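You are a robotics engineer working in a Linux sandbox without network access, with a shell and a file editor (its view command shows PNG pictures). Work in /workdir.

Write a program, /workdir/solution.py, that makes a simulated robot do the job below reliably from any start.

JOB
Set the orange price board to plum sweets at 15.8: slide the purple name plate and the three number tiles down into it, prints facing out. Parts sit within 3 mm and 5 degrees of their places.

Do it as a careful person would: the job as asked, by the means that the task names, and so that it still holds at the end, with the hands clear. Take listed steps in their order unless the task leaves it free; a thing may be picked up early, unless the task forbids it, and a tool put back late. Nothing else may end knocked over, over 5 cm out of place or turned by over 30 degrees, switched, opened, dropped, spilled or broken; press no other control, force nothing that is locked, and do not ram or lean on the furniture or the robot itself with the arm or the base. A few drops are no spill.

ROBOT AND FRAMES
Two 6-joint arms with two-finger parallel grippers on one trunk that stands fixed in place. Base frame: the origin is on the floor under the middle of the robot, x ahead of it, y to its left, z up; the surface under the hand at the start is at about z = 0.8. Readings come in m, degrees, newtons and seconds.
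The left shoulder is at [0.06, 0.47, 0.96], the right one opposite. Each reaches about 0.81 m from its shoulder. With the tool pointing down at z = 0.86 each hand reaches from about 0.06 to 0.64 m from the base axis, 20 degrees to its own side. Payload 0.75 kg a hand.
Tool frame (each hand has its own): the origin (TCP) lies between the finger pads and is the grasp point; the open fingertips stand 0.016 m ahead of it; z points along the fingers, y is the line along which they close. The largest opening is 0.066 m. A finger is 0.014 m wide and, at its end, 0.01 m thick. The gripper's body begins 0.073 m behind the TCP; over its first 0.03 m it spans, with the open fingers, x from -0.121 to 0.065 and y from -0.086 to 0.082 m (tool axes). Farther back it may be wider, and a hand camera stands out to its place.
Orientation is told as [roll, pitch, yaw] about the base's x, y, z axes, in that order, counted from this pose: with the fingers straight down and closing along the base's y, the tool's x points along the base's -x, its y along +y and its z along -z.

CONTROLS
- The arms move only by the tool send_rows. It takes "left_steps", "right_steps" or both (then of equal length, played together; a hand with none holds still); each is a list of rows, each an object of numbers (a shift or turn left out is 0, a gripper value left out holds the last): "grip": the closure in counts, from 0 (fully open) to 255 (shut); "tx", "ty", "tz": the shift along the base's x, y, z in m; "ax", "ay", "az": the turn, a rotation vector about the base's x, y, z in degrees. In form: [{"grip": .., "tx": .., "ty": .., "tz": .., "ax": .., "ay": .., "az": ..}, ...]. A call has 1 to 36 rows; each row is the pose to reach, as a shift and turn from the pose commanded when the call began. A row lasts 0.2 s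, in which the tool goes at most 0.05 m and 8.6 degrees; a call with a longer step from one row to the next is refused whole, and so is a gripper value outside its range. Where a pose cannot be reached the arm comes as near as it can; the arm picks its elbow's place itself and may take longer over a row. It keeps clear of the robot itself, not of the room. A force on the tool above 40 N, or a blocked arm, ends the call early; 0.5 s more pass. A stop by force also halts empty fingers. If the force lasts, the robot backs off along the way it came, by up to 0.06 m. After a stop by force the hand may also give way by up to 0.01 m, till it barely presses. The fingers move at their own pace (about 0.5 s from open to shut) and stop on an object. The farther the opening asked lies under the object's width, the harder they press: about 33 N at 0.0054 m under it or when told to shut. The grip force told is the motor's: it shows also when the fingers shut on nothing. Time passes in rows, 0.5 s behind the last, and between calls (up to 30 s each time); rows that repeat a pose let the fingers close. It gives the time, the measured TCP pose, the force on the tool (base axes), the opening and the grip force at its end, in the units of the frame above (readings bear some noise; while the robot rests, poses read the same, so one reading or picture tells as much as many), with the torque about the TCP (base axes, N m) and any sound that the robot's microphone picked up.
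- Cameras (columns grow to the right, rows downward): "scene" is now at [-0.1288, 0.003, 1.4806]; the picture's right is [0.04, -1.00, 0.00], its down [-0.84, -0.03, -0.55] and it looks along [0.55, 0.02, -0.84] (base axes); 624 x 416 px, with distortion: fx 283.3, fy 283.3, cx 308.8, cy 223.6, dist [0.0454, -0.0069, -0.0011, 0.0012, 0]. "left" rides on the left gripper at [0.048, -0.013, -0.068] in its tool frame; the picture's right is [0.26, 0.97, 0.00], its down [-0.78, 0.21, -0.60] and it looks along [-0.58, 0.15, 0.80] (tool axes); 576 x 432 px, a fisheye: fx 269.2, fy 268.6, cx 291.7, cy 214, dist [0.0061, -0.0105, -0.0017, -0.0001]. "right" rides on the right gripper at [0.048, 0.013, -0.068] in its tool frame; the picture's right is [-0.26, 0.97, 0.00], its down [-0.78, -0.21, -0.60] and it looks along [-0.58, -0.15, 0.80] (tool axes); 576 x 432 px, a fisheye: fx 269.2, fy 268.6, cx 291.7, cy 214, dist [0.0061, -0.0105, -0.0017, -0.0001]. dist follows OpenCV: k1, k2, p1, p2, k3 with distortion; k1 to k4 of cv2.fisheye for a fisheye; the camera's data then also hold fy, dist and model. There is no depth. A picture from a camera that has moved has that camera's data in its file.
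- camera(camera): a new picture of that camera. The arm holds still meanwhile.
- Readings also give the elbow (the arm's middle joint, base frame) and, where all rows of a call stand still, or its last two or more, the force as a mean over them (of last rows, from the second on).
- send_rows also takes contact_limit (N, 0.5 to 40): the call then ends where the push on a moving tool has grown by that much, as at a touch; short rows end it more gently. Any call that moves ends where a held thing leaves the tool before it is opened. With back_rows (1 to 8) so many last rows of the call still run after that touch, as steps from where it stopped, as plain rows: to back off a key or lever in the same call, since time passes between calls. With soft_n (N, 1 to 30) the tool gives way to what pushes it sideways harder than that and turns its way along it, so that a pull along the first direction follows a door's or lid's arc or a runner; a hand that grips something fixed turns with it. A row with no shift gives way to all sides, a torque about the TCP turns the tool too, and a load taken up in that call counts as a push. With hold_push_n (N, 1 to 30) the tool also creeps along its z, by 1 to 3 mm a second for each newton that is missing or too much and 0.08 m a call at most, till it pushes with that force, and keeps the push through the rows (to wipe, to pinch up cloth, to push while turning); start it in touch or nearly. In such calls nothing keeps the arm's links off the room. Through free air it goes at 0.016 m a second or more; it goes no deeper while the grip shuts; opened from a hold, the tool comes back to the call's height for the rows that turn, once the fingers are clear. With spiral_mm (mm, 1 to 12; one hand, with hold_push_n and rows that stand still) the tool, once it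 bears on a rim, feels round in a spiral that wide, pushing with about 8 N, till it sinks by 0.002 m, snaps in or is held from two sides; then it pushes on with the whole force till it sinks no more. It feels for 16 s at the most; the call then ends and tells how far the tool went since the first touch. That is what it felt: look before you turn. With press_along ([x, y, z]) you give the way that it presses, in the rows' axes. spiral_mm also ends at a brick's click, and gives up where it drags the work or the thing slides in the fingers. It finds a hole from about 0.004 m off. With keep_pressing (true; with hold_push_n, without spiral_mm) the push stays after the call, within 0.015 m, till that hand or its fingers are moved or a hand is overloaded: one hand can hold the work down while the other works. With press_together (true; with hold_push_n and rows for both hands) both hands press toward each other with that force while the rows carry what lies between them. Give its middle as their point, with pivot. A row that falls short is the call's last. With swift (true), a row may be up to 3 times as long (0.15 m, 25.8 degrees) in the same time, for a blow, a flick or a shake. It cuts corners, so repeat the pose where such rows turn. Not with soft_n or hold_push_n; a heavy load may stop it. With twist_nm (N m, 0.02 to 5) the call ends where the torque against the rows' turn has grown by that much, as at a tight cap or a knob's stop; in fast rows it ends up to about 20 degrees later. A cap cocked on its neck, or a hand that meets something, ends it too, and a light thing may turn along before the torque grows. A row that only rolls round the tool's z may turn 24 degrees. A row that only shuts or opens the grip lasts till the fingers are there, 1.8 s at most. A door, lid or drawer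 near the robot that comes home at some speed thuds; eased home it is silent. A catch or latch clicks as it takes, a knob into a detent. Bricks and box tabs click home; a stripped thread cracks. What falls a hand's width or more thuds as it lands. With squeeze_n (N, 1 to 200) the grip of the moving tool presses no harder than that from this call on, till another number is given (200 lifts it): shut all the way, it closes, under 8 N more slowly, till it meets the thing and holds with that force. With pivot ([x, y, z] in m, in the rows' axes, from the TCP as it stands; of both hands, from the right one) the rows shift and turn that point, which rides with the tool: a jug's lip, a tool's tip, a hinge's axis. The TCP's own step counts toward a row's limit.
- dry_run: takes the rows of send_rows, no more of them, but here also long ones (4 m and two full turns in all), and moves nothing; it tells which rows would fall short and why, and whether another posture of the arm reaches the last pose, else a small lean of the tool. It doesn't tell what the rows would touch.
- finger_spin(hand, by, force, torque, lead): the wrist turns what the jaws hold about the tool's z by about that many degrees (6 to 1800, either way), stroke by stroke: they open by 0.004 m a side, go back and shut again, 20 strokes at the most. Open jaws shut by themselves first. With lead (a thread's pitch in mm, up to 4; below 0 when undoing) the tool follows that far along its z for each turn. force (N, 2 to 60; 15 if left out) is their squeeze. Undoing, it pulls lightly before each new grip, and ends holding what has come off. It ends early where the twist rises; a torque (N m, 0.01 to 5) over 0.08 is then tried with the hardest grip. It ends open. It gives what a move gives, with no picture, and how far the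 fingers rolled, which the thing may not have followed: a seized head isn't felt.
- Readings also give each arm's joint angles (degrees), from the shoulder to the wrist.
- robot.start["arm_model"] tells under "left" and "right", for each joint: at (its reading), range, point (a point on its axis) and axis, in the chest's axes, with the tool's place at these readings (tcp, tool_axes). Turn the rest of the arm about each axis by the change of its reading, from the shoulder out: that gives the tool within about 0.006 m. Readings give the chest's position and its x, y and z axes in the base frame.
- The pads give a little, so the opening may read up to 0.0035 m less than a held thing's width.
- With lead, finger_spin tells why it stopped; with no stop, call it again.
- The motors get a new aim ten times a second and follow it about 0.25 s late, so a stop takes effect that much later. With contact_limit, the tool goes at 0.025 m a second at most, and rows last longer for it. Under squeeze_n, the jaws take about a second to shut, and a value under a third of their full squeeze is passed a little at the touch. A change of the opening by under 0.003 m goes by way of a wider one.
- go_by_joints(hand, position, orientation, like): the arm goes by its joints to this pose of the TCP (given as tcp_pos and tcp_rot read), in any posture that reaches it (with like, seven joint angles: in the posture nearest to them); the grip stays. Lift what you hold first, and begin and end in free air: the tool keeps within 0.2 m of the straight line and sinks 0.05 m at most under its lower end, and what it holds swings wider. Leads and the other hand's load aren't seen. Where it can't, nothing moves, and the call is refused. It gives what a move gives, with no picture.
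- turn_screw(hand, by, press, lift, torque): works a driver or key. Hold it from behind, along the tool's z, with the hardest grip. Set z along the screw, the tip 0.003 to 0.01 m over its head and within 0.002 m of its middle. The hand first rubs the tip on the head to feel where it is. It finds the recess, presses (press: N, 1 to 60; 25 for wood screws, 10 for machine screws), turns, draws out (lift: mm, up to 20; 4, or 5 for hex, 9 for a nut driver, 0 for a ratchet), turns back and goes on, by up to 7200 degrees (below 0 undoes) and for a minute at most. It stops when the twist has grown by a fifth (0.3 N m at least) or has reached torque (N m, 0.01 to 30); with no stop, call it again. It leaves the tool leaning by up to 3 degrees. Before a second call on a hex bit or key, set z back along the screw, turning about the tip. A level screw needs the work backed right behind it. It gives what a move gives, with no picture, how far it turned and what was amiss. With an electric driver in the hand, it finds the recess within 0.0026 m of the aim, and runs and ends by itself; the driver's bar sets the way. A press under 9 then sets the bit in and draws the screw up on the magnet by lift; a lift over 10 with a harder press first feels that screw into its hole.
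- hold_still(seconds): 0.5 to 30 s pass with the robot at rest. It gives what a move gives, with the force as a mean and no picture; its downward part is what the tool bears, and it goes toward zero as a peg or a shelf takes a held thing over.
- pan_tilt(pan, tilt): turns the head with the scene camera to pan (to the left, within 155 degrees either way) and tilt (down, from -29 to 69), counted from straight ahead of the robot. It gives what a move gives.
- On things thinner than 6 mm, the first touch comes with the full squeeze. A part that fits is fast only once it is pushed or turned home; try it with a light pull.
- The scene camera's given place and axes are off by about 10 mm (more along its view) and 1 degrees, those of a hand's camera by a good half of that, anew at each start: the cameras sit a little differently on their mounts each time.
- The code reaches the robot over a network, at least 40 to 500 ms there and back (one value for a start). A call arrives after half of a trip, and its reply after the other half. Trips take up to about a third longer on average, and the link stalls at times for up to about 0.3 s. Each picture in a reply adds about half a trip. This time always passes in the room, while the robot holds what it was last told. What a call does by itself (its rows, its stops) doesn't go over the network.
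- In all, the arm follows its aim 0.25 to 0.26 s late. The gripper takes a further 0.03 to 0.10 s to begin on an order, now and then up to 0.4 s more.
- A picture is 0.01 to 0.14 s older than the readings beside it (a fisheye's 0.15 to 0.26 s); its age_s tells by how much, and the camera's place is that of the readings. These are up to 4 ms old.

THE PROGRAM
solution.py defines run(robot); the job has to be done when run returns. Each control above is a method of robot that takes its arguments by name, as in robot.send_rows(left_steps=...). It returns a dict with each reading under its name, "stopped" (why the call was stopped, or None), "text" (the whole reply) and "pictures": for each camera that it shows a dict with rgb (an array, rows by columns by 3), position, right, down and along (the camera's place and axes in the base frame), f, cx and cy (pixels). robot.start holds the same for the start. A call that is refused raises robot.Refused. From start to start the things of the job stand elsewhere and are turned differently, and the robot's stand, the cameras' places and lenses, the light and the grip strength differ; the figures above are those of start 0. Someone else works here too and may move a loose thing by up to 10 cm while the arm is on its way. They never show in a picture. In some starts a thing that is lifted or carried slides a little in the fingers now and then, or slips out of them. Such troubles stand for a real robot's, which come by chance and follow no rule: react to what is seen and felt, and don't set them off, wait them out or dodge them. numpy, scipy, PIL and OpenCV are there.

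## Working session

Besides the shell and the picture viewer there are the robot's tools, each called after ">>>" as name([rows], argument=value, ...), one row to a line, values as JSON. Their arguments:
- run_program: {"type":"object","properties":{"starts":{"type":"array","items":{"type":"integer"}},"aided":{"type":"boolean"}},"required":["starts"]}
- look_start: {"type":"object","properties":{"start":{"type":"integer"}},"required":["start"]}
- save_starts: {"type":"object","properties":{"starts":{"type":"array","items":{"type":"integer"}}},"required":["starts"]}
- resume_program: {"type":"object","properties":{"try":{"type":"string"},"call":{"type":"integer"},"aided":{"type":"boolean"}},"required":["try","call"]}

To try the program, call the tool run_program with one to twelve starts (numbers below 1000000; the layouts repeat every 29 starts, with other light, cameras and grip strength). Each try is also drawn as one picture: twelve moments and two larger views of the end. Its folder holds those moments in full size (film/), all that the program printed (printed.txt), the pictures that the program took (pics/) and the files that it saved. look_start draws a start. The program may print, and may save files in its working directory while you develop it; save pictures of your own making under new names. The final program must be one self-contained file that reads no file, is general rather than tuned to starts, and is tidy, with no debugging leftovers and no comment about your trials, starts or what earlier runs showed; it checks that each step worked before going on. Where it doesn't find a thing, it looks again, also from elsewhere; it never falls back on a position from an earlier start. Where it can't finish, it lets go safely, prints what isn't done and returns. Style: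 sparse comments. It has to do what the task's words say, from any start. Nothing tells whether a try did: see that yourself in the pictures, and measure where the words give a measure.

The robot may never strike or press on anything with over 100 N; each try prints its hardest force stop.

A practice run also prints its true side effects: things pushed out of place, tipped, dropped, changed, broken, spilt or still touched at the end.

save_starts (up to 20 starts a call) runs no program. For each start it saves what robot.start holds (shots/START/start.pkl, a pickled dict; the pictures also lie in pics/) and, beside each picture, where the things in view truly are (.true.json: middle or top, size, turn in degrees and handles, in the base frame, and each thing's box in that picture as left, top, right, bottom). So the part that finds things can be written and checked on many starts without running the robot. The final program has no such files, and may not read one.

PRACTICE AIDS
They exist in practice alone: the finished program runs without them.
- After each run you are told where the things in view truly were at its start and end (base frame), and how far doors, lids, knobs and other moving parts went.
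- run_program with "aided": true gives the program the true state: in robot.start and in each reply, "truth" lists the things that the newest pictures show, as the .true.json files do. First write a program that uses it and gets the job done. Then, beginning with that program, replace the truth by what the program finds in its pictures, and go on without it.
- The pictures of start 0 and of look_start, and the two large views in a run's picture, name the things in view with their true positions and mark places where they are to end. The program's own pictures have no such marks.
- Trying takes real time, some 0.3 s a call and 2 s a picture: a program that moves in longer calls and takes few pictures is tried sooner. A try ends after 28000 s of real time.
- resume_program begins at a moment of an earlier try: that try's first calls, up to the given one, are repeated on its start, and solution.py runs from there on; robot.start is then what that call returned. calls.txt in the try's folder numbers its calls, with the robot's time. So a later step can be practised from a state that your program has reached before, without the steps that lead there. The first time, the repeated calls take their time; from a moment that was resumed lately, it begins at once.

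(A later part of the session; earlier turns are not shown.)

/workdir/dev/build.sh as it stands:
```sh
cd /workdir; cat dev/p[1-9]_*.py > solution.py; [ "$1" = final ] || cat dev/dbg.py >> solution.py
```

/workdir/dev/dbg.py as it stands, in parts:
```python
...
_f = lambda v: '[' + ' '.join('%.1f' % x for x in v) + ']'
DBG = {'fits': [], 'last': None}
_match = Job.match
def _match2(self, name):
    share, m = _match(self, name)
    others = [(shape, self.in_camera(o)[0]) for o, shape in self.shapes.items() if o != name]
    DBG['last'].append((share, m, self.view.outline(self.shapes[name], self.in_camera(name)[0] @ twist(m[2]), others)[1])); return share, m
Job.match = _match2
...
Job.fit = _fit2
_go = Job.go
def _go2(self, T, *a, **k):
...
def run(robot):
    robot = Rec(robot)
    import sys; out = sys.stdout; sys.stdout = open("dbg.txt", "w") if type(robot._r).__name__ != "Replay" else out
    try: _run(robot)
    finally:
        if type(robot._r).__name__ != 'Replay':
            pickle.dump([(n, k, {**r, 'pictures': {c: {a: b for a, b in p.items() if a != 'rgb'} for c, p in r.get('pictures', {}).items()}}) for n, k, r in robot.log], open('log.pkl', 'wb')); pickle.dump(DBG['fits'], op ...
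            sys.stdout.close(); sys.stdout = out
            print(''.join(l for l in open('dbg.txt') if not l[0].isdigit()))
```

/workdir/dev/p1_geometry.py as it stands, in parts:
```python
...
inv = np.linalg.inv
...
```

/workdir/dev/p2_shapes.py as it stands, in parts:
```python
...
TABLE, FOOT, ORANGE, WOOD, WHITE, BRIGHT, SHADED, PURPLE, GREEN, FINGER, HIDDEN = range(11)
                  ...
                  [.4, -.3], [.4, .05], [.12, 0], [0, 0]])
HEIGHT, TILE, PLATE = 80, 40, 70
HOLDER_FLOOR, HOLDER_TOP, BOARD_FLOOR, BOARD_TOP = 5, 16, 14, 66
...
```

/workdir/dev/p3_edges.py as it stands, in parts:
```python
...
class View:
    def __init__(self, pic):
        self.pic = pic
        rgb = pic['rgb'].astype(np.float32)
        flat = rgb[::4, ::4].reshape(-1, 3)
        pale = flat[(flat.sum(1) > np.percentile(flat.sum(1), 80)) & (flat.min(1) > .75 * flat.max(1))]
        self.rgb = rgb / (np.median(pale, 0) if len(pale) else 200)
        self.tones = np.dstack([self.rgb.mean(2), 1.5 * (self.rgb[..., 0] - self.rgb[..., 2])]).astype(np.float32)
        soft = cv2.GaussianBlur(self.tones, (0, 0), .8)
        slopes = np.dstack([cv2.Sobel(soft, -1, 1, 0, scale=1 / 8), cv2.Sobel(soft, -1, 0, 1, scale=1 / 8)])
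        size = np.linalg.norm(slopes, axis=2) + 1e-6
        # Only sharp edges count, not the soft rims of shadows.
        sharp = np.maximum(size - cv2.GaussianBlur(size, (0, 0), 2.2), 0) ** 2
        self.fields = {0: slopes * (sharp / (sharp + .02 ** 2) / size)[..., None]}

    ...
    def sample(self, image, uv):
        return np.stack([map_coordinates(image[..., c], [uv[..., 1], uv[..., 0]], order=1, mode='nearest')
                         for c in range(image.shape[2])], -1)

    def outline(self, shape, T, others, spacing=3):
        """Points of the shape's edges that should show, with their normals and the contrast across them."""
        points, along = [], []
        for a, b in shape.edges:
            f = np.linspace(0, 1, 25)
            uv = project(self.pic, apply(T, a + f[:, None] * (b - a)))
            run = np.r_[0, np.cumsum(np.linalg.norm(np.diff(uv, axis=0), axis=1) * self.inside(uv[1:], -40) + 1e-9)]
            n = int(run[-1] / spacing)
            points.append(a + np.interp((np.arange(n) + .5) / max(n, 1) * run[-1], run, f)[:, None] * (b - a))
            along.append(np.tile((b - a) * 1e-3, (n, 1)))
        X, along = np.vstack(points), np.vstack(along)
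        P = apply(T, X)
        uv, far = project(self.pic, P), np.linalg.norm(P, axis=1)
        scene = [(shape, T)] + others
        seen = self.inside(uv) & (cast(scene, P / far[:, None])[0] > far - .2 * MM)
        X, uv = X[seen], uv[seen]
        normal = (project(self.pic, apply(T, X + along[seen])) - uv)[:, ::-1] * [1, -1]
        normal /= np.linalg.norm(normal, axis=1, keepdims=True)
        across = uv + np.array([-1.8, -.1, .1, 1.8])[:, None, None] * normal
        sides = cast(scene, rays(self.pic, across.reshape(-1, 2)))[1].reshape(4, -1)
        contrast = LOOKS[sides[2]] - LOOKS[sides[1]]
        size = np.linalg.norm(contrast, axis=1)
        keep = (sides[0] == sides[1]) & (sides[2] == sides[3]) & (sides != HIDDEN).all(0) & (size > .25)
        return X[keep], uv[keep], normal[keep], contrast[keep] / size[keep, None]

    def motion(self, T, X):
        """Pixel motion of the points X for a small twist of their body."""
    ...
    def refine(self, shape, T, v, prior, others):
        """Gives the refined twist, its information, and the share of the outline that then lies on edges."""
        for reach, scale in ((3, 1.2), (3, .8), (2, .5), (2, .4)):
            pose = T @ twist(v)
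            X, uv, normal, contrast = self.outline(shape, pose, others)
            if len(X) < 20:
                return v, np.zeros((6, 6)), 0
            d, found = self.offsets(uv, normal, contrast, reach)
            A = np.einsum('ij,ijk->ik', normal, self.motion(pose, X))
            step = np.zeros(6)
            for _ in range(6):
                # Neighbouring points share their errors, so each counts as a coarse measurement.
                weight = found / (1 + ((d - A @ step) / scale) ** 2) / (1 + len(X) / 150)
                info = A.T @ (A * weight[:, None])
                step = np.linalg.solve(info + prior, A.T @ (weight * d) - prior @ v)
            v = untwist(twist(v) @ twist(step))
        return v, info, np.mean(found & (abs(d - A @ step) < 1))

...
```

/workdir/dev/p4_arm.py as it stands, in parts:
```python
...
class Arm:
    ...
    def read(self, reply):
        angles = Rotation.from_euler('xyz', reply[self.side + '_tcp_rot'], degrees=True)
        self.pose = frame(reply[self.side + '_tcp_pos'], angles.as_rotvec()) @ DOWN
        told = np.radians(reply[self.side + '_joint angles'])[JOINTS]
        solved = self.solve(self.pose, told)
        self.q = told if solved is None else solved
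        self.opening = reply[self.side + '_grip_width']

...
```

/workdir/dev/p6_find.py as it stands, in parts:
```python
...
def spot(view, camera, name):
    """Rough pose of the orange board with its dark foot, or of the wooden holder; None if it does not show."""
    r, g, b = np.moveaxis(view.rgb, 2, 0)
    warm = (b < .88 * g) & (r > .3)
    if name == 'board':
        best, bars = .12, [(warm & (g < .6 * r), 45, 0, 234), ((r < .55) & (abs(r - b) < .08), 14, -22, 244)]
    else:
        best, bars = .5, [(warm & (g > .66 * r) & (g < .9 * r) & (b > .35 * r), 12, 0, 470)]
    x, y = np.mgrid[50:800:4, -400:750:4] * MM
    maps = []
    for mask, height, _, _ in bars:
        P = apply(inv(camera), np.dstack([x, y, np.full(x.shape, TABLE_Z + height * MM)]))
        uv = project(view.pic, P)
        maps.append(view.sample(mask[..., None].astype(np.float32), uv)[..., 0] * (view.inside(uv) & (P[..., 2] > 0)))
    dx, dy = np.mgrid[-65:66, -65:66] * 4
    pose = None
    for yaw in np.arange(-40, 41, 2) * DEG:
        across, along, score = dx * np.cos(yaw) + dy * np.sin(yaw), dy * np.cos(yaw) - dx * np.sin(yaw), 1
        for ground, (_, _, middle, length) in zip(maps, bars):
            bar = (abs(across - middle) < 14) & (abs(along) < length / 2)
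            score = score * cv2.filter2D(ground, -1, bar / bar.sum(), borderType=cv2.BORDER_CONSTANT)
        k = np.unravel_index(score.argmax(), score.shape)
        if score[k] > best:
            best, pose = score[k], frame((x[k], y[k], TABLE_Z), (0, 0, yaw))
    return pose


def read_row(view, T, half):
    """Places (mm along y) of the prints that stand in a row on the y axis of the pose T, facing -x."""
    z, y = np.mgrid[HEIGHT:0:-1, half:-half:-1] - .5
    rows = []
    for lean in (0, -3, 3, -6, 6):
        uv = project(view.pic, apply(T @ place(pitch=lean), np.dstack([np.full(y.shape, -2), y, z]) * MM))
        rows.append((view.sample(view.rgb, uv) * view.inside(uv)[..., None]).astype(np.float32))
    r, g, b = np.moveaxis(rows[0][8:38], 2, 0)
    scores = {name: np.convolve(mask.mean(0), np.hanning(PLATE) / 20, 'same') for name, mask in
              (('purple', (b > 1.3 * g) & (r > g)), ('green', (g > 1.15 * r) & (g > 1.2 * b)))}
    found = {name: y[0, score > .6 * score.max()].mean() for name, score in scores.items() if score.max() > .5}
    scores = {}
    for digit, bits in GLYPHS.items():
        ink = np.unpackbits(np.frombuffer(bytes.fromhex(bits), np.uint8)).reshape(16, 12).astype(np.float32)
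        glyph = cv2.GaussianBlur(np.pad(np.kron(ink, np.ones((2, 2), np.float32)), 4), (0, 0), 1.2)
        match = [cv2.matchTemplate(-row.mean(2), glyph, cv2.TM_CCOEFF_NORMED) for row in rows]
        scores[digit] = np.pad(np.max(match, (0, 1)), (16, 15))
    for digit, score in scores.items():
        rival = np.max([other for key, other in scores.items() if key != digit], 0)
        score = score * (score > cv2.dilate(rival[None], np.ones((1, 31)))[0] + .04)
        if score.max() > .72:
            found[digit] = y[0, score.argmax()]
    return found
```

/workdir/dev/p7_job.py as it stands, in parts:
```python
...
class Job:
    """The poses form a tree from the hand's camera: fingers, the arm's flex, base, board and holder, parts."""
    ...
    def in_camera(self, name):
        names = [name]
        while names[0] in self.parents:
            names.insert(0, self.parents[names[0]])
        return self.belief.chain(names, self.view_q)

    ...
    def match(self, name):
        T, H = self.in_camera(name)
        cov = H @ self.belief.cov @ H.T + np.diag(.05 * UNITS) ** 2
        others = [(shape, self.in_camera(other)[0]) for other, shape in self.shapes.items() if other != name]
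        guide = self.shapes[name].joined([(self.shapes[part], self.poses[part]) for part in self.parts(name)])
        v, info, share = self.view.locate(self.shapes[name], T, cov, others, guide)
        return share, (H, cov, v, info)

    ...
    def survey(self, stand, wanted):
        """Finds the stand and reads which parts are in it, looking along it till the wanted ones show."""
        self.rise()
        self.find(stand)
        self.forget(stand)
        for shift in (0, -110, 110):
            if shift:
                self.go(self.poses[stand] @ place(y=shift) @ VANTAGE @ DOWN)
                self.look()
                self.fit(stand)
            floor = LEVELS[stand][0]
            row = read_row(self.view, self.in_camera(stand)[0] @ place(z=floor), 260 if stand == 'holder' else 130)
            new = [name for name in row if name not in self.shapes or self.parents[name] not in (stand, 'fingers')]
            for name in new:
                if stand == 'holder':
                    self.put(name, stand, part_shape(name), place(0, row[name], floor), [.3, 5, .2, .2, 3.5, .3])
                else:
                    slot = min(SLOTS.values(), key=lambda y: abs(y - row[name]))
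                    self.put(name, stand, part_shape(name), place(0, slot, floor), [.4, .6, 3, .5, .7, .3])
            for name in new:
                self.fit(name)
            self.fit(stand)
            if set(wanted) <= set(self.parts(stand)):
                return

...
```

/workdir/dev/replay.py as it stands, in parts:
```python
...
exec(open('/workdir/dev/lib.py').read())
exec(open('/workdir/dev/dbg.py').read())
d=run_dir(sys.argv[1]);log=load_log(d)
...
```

View /tmp/m1.png

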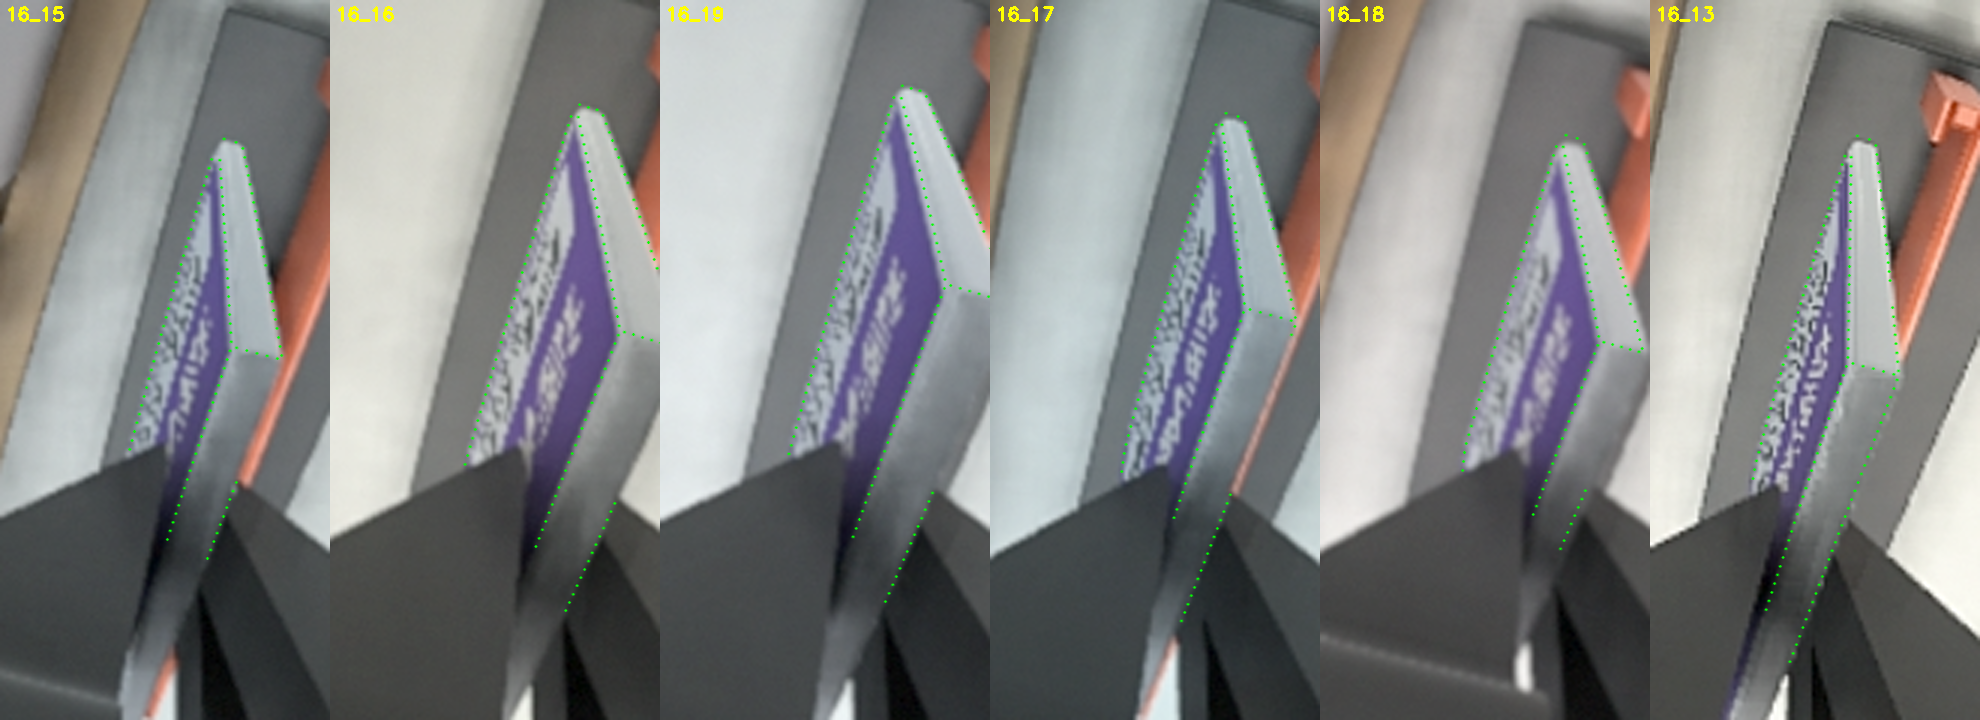

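```bash
cd /workdir; python3 - <<'E'
p='dev/p3_edges.py'; s=open(p).read()
s=s.replace("flat.sum(1) > np.percentile","flat.sum(1) >= np.percentile")
s=s.replace("""        soft = cv2.GaussianBlur(self.tones""","""        self.glare = (rgb.min(2, keepdims=True) > 240).astype(np.float32)
        soft = cv2.GaussianBlur(self.tones""")
s=s.replace("""(sides != HIDDEN).all(0) & (size > .25)
""","""(sides != HIDDEN).all(0) & (size > .25)
        # In glare, pale things cannot be told from each other.
        keep &= ~(np.isin(sides, PALE).all(0) & (self.sample(self.glare, across) > .5).all((0, 2)))
""")
s=s.replace("if len(X) < 20:","if len(X) < 12:")
open(p,'w').write(s)
p='dev/p2_shapes.py'; s=open(p).read()
s=s.replace("HEIGHT, TILE","PALE = TABLE, WHITE, BRIGHT\nHEIGHT, TILE",1)
open(p,'w').write(s)
p='dev/p6_find.py'; s=open(p).read()
s=s.replace("(g < .6 * r), 45","(g < .64 * r), 45").replace("(r < .55) & (abs(r - b) < .08)","(r < .65) & (abs(r - b) < .1)").replace("(g < .9 * r)","(g < .95 * r)")
s=s.replace("-row.mean(2), glyph","-row.max(2), glyph").replace("np.ones((1, 31))","np.ones((1, 67))").replace("if score.max() > .72","read_row.s[digit] = scores[digit].max(), score.max()\n        if score.max() > .78")
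s=s.replace("    scores = {}\n","    scores = {}; read_row.s = {}\n")
open(p,'w').write(s)
p='dev/p7_job.py'; s=open(p).read()
s=s.replace("new = [name for name in row if name not in self.shapes or self.parents[name] not in (stand, 'fingers')]","new = [name for name in row if name not in self.shapes or (stand, self.parents[name]) == ('board', 'holder')]")
s=s.replace("        return share, (H, cov, v, info)","        return share * (v @ inv(cov) @ v < 4.5 ** 2), (H, cov, v, info)")
open(p,'w').write(s)
p='dev/dbg.py'; s=open(p).read()
s=s.replace("    DBG['last'].append((share","    DBG['all'].append(dict(i=max(j for j, l in enumerate(self.robot.log) if l[0] == 'camera'), name=name, k=len(DBG['last']), share=share, T=self.in_camera(name)[0], cov=m[1], v=m[2], opening=self.arm.opening, scene=[(o, self.parents.get(o), self.in_camera(o)[0]) for o in self.shapes]))\n    DBG['last'].append((share")
s=s.replace("'last': None}","'last': None, 'all': []}").replace("pickle.dump(DBG['fits'], open('fits.pkl', 'wb'))","pickle.dump(DBG['fits'], open('fits.pkl', 'wb')); pickle.dump(DBG['all'], open('all.pkl', 'wb'))")
s=s.replace("_go = Job.go","""_rr = read_row
def read_row(*a):
    r = _rr(*a); print('0 READ', {k: int(y) for k, y in r.items()}, ' '.join('%s:%.2f/%.2f' % (d, *v) for d, v in getattr(read_row, 's', {}).items())); return r
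_go = Job.go""")
open(p,'w').write(s)
p='dev/replay.py'; s=open(p).read()
s+="pickle.dump(DBG['all'],open('/tmp/all%s.pkl'%sys.argv[1],'wb'))\n"
open(p,'w').write(s)
E
export OMP_NUM_THREADS=1 OPENBLAS_NUM_THREADS=1; (python3 dev/replay.py 16_14 > /tmp/r14.txt 2>&1 & python3 dev/replay.py 16_15 > /tmp/r15.txt 2>&1; wait); sed 's/ sd \[[^]]*\]//; s/ E .*//' /tmp/r14.txt | grep -v -E "fingers|board ok|holder ok" | cut -c1-140 | head -48; grep READ /tmp/r15.txt
```

```text
0 READ {} 1:0.75/0.75 2:0.55/0.00 3:0.58/0.00 5:0.44/0.00 8:0.45/0.00
0 READ {'purple': -76, 'green': 195, '1': -3, '2': -148, '3': 54, '5': -205, '8': 113} 1:0.96/0.96 2:0.95/0.95 3:0.96/0.96 5:0.95/0.95 8:0.9
8 FIT purple ok q 0.97 - n 39 v [-0.1 2.6 0.3 -0.2 -4.1 -0.1] chi 1.3 pose [-0.0 -74.8 5.0 -0.0 -4.0 -0.0] 
8 FIT green ok q 0.84 - n 46 v [0.4 -5.3 -1.1 -0.1 -3.2 -0.1] chi 1.5 pose [-0.0 189.8 5.0 0.0 -3.2 -0.1] 
8 FIT 1 ok q 0.93 - n 14 v [-0.0 0.1 0.0 0.1 -0.2 0.0] chi 0.2 pose [-0.0 -3.2 5.0 0.0 -0.2 0.0] 
8 FIT 2 ok q 0.73 - n 15 v [0.1 -1.1 -0.3 0.1 0.9 0.1] chi 0.4 pose [0.0 -149.3 5.0 0.0 0.8 0.0] 
8 FIT 3 NO q 0.00 - n 11 v [-0.0 1.5 0.0 0.1 1.9 0.0] chi 0.6 pose [0.0 54.5 5.0 0.0 0.0 0.0] 
8 FIT 5 NO q 0.00 - n 8 v [0.3 0.4 -2.6 0.4 -3.0 0.1] chi 2.0 pose [0.0 -205.5 5.0 0.0 0.0 0.0] 
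8 FIT 8 ok q 1.00 - n 12 v [-0.0 1.1 0.0 0.0 1.7 0.0] chi 0.5 pose [-0.0 114.6 5.0 0.0 1.6 0.0] 
11 FIT purple ok q 0.89 - n 70 v [-0.1 0.3 0.2 -0.0 1.1 -0.1] chi 0.9 pose [0.0 -74.0 5.0 -0.0 -4.0 -0.1] 
13 FIT purple ok q 0.93 - n 146 v [-0.0 0.4 0.3 0.0 0.2 0.0] chi 1.0 pose [0.0 -73.1 5.0 -0.0 -4.0 -0.1] 
20 FIT purple ok q 0.75 (0.84) n 142 v [-1.2 1.4 -1.1 -0.5 -0.1 0.1] chi 2.3 pose [1.2 -0.0 76.1 -7.5 0.0 -0.1] 
23 FIT purple ok q 0.73 (0.78) n 116 v [-0.0 -0.3 0.1 -0.2 0.0 -0.1] chi 0.5 pose [1.2 -0.0 76.0 -7.3 0.0 -0.0] 
25 FIT purple ok q 0.72 (0.77) n 118 v [-0.0 -0.2 0.1 -0.1 0.0 -0.1] chi 0.4 pose [1.3 -0.0 75.9 -7.2 0.0 0.0] 
30 FIT purple ok q 0.56 - n 44 v [0.2 -0.1 0.1 0.1 -0.4 -0.0] chi 0.7 pose [0.2 75.2 14.1 0.1 -0.3 -0.0] 
32 FIT 1 NO q 0.00 (0.00) n 6 v [0.0 0.0 0.0 0.0 0.0 0.0] chi 0.0 pose [-0.0 -1.7 5.0 0.0 -0.3 0.0] 
Looking again: the part "1" is not where it was
Traceback (most recent call last):
  File "/workdir/dev/replay.py", line 29, in <module>
    _run(Rec2())
    ~~~~^^^^^^^^
  File "/workdir/dev/p7_job.py", line 270, in run
    job.work()
    ~~~~~~~~^^
  File "/workdir/dev/p7_job.py", line 253, in work
    self.survey('board', self.parts('board'))
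    ~~~~~~~~~~~^^^^^^^^^^^^^^^^^^^^^^^^^^^^^^
  File "/workdir/dev/p7_job.py", line 119, in survey
    self.find(stand)
    ~~~~~~~~~^^^^^^^
  File "/workdir/dev/p7_job.py", line 101, in find
    pose = self.scan(stand)
  File "/workdir/dev/p7_job.py", line 90, in scan
    pic = self.robot.camera(camera='scene')['pictures']['scene']
          ~~~~~~~~~~~~~~~~~~~~~~~~~~~~~~~~~~~~~~~~~~~~~^^^^^^^^^
KeyError: 'scene'
0 READ {} 1:0.67/0.67 2:0.55/0.00 3:0.56/0.00 5:0.51/0.00 8:0.52/0.00
0 READ {'purple': -70, 'green': 196, '1': 2, '2': -142, '3': 60, '5': -200, '8': 118} 1:0.96/0.96 2:0.95/0.95 3:0.92/0.92 5:0.93/0.93 8:0.93/0.93
```

```bash
cd /workdir; sed -i 's/if score.max() > .78/if score.max() > .82/' dev/p6_find.py; sh dev/build.sh
```

```text
(no output)
```

>>> run_program(starts=[14,239,200])

```text
start 14: the program ran to its end; ended at 340 s after 164 calls; force stops 0; side effects: none; picture: runs/019_start14/film.png
truly, at the start (base frame, m): purple name plate middle [0.317, 0.137, 0.845], turned -87.0 degrees; number one tile middle [0.317, 0.21, 0.845], turned -87.0 degrees; number five tile middle [0.329, 0.006, 0.845], turned -87.0 degrees; number eight tile middle [0.31, 0.326, 0.845], turned -87.0 degrees; number two tile middle [0.325, 0.064, 0.845], turned -87.0 degrees; tile holder middle [0.315, 0.21, 0.808], turned -87.0 degrees; green name plate middle [0.301, 0.399, 0.845], turned -87.0 degrees; number three tile middle [0.313, 0.268, 0.845], turned -87.0 degrees; green tub lid middle [0.58, 0.08, 0.864], turned -90.0 degrees; price board middle [0.445, 0.25, 0.833], turned -90.0 degrees; green sweet middle [0.571, -0.036, 0.839], turned 54.0 degrees; green sweet middle [0.55, -0.087, 0.825], turned -1.0 degrees; green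 sweet middle [0.558, -0.109, 0.851], turned -124.0 degrees; green sweet middle [0.572, -0.054, 0.837], turned 171.0 degrees; tub with the green lid middle [0.58, 0.08, 0.833], turned -90.0 degrees; green sweet middle [0.548, -0.145, 0.853], turned -168.0 degrees
truly, at the end (base frame, m): purple name plate middle [0.445, 0.324, 0.854], turned -90.0 degrees; number one tile middle [0.445, 0.263, 0.854], turned -90.0 degrees; number five tile middle [0.445, 0.215, 0.854], turned -90.0 degrees; number eight tile middle [0.445, 0.161, 0.854], turned -90.0 degrees; number three tile middle [0.313, 0.268, 0.845], turned -87.0 degrees; price board middle [0.445, 0.25, 0.833], turned -90.0 degrees; tile holder middle [0.314, 0.21, 0.808], turned -87.0 degrees; green name plate middle [0.301, 0.398, 0.845], turned -87.0 degrees; number two tile middle [0.325, 0.064, 0.845], turned -87.0 degrees; green tub lid middle [0.58, 0.08, 0.864], turned -90.0 degrees; tub with the green lid middle [0.58, 0.08, 0.833], turned -90.0 degrees; sweet scoop middle [0.65, 0.215, 0.821], turned 2.0 degrees; tongs middle [0.676, 0.339, 0.815], turned 0.0 degrees; green sweet middle [0.571, -0.036, 0.839], turned 54.0 degrees; top drawer middle [0.59, 0.298, 0.688], slid to 0.0 (shut 0.0, open 0.695); green sweet middle [0.599, -0.022, 0.829], turned 179.0 degrees
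truly, parts that move: spray bottle trigger turns from 0 (shut) to 20 (open) degrees: -0 at the start, -0 to -0 on the way, -0 at the end; top drawer slides from 0 (shut) to 695 (open) mm: 0 at the start, 0 to 0 on the way, 0 at the end; second drawer slides from 0 (shut) to 695 (open) mm: 0 at the start, 0 to 0 on the way, 0 at the end

start 239: the program ran to its end; ended at 293 s after 150 calls; force stops 0; side effects: none; picture: runs/019_start239/film.png
truly, at the start (base frame, m): purple name plate middle [0.342, 0.073, 0.845], turned -90.0 degrees; number one tile middle [0.346, 0.146, 0.845], turned -90.0 degrees; number five tile middle [0.346, -0.058, 0.845], turned -90.0 degrees; number eight tile middle [0.346, 0.262, 0.845], turned -90.0 degrees; number two tile middle [0.346, 0.0, 0.845], turned -90.0 degrees; tile holder middle [0.344, 0.146, 0.808], turned -90.0 degrees; number three tile middle [0.346, 0.204, 0.845], turned -90.0 degrees; green name plate middle [0.342, 0.335, 0.845], turned -90.0 degrees; green sweet middle [0.571, -0.036, 0.839], turned 54.0 degrees; green sweet middle [0.558, -0.109, 0.851], turned -124.0 degrees; green sweet middle [0.55, -0.087, 0.825], turned -1.0 degrees; green tub lid middle [0.58, 0.08, 0.864], turned -90.0 degrees; green sweet middle [0.548, -0.145, 0.853], turned -168.0 degrees; price board middle [0.445, 0.25, 0.833], turned -90.0 degrees; green sweet middle [0.572, -0.054, 0.837], turned 171.0 degrees; green sweet middle [0.57, -0.058, 0.818], turned 98.0 degrees
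truly, at the end (base frame, m): purple name plate middle [0.445, 0.324, 0.854], turned -90.0 degrees; number one tile middle [0.445, 0.262, 0.854], turned -90.0 degrees; number five tile middle [0.445, 0.215, 0.854], turned -90.0 degrees; number eight tile middle [0.445, 0.16, 0.854], turned -90.0 degrees; number three tile middle [0.346, 0.204, 0.845], turned -90.0 degrees; green name plate middle [0.341, 0.335, 0.845], turned -90.0 degrees; price board middle [0.445, 0.25, 0.833], turned -90.0 degrees; tile holder middle [0.344, 0.146, 0.808], turned -90.0 degrees; green tub lid middle [0.58, 0.08, 0.864], turned -90.0 degrees; number two tile middle [0.347, 0.0, 0.845], turned -90.0 degrees; tub with the green lid middle [0.58, 0.08, 0.833], turned -90.0 degrees; sweet scoop middle [0.65, 0.215, 0.821], turned 2.0 degrees; tongs middle [0.676, 0.34, 0.815], turned 0.0 degrees; green sweet middle [0.571, -0.036, 0.839], turned 54.0 degrees; green sweet middle [0.599, -0.022, 0.829], turned 179.0 degrees; top drawer middle [0.59, 0.298, 0.688], slid to 0.0 (shut 0.0, open 0.695)
truly, parts that move: top drawer slides from 0 (shut) to 695 (open) mm: 0 at the start, 0 to 0 on the way, 0 at the end; spray bottle trigger turns from 0 (shut) to 20 (open) degrees: -0 at the start, -0 to -0 on the way, -0 at the end; second drawer slides from 0 (shut) to 695 (open) mm: 0 at the start, 0 to 0 on the way, 0 at the end

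start 200: the program ran to its end; ended at 288 s after 155 calls; force stops 0; side effects: none; picture: runs/019_start200/film.png
truly, at the start (base frame, m): purple name plate middle [0.375, 0.099, 0.845], turned -93.0 degrees; number one tile middle [0.383, 0.172, 0.845], turned -93.0 degrees; number five tile middle [0.374, -0.032, 0.845], turned -93.0 degrees; number eight tile middle [0.388, 0.288, 0.845], turned -93.0 degrees; number two tile middle [0.376, 0.026, 0.845], turned -93.0 degrees; number three tile middle [0.386, 0.23, 0.845], turned -93.0 degrees; green name plate middle [0.387, 0.361, 0.845], turned -93.0 degrees; tile holder middle [0.381, 0.172, 0.808], turned -93.0 degrees; price board middle [0.495, 0.25, 0.833], turned -90.0 degrees; green sweet middle [0.608, -0.109, 0.851], turned -124.0 degrees; green sweet middle [0.598, -0.145, 0.853], turned -168.0 degrees; green sweet middle [0.6, -0.087, 0.825], turned -1.0 degrees; green sweet middle [0.621, -0.036, 0.839], turned 54.0 degrees; green sweet middle [0.622, -0.054, 0.837], turned 171.0 degrees; green sweet middle [0.62, -0.059, 0.818], turned 98.0 degrees; green tub lid middle [0.63, 0.08, 0.864], turned -90.0 degrees
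truly, at the end (base frame, m): purple name plate middle [0.495, 0.324, 0.854], turned -90.0 degrees; number one tile middle [0.495, 0.262, 0.854], turned -90.0 degrees; number five tile middle [0.495, 0.215, 0.854], turned -90.0 degrees; number eight tile middle [0.495, 0.16, 0.854], turned -90.0 degrees; number three tile middle [0.385, 0.23, 0.845], turned -93.0 degrees; price board middle [0.495, 0.25, 0.833], turned -90.0 degrees; green name plate middle [0.385, 0.361, 0.845], turned -93.0 degrees; tile holder middle [0.379, 0.172, 0.808], turned -93.0 degrees; number two tile middle [0.376, 0.026, 0.845], turned -93.0 degrees; green tub lid middle [0.63, 0.08, 0.864], turned -90.0 degrees; tub with the green lid middle [0.63, 0.08, 0.833], turned -90.0 degrees; sweet scoop middle [0.7, 0.215, 0.821], turned 2.0 degrees; tongs middle [0.726, 0.339, 0.815], turned 0.0 degrees; green sweet middle [0.621, -0.036, 0.839], turned 54.0 degrees; green sweet middle [0.649, -0.022, 0.829], turned 179.0 degrees; top drawer middle [0.64, 0.298, 0.688], slid to 0.0 (shut 0.0, open 0.695)
truly, parts that move: top drawer slides from 0 (shut) to 695 (open) mm: 0 at the start, 0 to 0 on the way, 0 at the end; spray bottle trigger turns from 0 (shut) to 20 (open) degrees: -0 at the start, -0 to -0 on the way, -0 at the end; second drawer slides from 0 (shut) to 695 (open) mm: 0 at the start, 0 to 0 on the way, 0 at the end
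```

```bash
cd /workdir; ls; ls dev; wc -l dev/p*.py solution.py; cat dev/build.sh; cat dev/dbg.py
```

```text
dev
pics
runs
shots
solution.py
start0
ba0.py
ba1.py
base.py
build.sh
dbg.py
edge0.py
emodel.py
expo.py
geo.py
kin.py
lag.py
lib.py
mont.py
p1_geometry.py
p2_shapes.py
p3_edges.py
p4_arm.py
p5_belief.py
p6_find.py
p7_job.py
rec.py
replay.py
show.py
stats.py
tread.py
tspot.py
   83 dev/p1_geometry.py
   83 dev/p2_shapes.py
  144 dev/p3_edges.py
  124 dev/p4_arm.py
   53 dev/p5_belief.py
   64 dev/p6_find.py
  272 dev/p7_job.py
  873 solution.py
 1696 total
cd /workdir; cat dev/p[1-9]_*.py > solution.py; [ "$1" = final ] || cat dev/dbg.py >> solution.py


import pickle, time
np.set_printoptions(precision=2,suppress=True,linewidth=200)
class Rec:
    def __init__(s, robot):
        s._r = robot; s.log = [('start', {}, robot.start)]; s.start = robot.start; s.Refused = robot.Refused
    def __getattr__(s, n):
        def f(**k):
            r = getattr(s._r, n)(**k); s.log.append((n, k, r)); return r
        return f
_f = lambda v: '[' + ' '.join('%.1f' % x for x in v) + ']'
DBG = {'fits': [], 'last': None, 'all': []}
_match = Job.match
def _match2(self, name):
    share, m = _match(self, name)
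    others = [(shape, self.in_camera(o)[0]) for o, shape in self.shapes.items() if o != name]
    DBG['all'].append(dict(i=max(j for j, l in enumerate(self.robot.log) if l[0] == 'camera'), name=name, k=len(DBG['last']), share=share, T=self.in_camera(name)[0], cov=m[1], v=m[2], opening=self.arm.opening, scene=[(o, self.parents.get(o), self.in_camera(o)[0]) for o in self.shapes]))
    DBG['last'].append((share, m, self.view.outline(self.shapes[name], self.in_camera(name)[0] @ twist(m[2]), others)[1])); return share, m
Job.match = _match2
_fit = Job.fit
def _fit2(self, name, *a, **k):
    DBG['last'] = L = []; ok = _fit(self, name, *a, **k); slid = len(L) > 1 and L[1][0] > L[0][0] + .12
    q, (H, cov, v, info), uv = L[int(slid)]
    i = max(j for j, l in enumerate(self.robot.log) if l[0] == 'camera')
    DBG['fits'].append((i, name, uv, ok))
    print(i, 'FIT', name, 'ok' if ok else 'NO', 'q %.2f %s n %d' % (q, ('SLID%.2f' % L[0][0] if slid else '(%.2f)' % L[-1][0]) if len(L) > 1 else '-', len(uv)), 'v', _f(v / UNITS), 'chi %.1f' % np.sqrt(v @ inv(cov) @ v), 'sd', _f(np.sqrt(np.diag(inv(info + inv(cov)))) / UNITS),
          'pose', _f(untwist(self.belief.pose[name]) / UNITS) if self.parents.get(name) != 'fingers' else _f(untwist(inv(self.belief.pose[name]) @ DOWN @ place(yaw=90)) / UNITS), 'E ' + _f(self.arm.offset / DEG) + _f(untwist(self.belief.pose['flex']) / UNITS) if self.parents.get(name) == 'base' else '')
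    return ok
Job.fit = _fit2
_rr = read_row
def read_row(*a):
    r = _rr(*a); print('0 READ', {k: int(y) for k, y in r.items()}, ' '.join('%s:%.2f/%.2f' % (d, *v) for d, v in getattr(read_row, 's', {}).items())); return r
_go = Job.go
def _go2(self, T, *a, **k):
    try: return _go(self, T, *a, **k)
    finally:
        p = place(z=75)
        print(len(self.robot.log) - 1, 'go', _f(T[:3, 3] / MM), 'miss', _f(gap(self.tool() @ p, T @ p) / UNITS), 'F', _f(next(l[2] for l in self.robot.log[::-1] if 'left_ft_force' in l[2])['left_ft_force']), 'w %.1f' % (self.arm.opening / MM))
Job.go = _go2
_run = run
def run(robot):
    robot = Rec(robot)
    import sys; out = sys.stdout; sys.stdout = open("dbg.txt", "w") if type(robot._r).__name__ != "Replay" else out
    try: _run(robot)
    finally:
        if type(robot._r).__name__ != 'Replay':
            pickle.dump([(n, k, {**r, 'pictures': {c: {a: b for a, b in p.items() if a != 'rgb'} for c, p in r.get('pictures', {}).items()}}) for n, k, r in robot.log], open('log.pkl', 'wb')); pickle.dump(DBG['fits'], open('fits.pkl', 'wb')); pickle.dump(DBG['all'], open('all.pkl', 'wb'))
            sys.stdout.close(); sys.stdout = out
            print(''.join(l for l in open('dbg.txt') if not l[0].isdigit()))
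```

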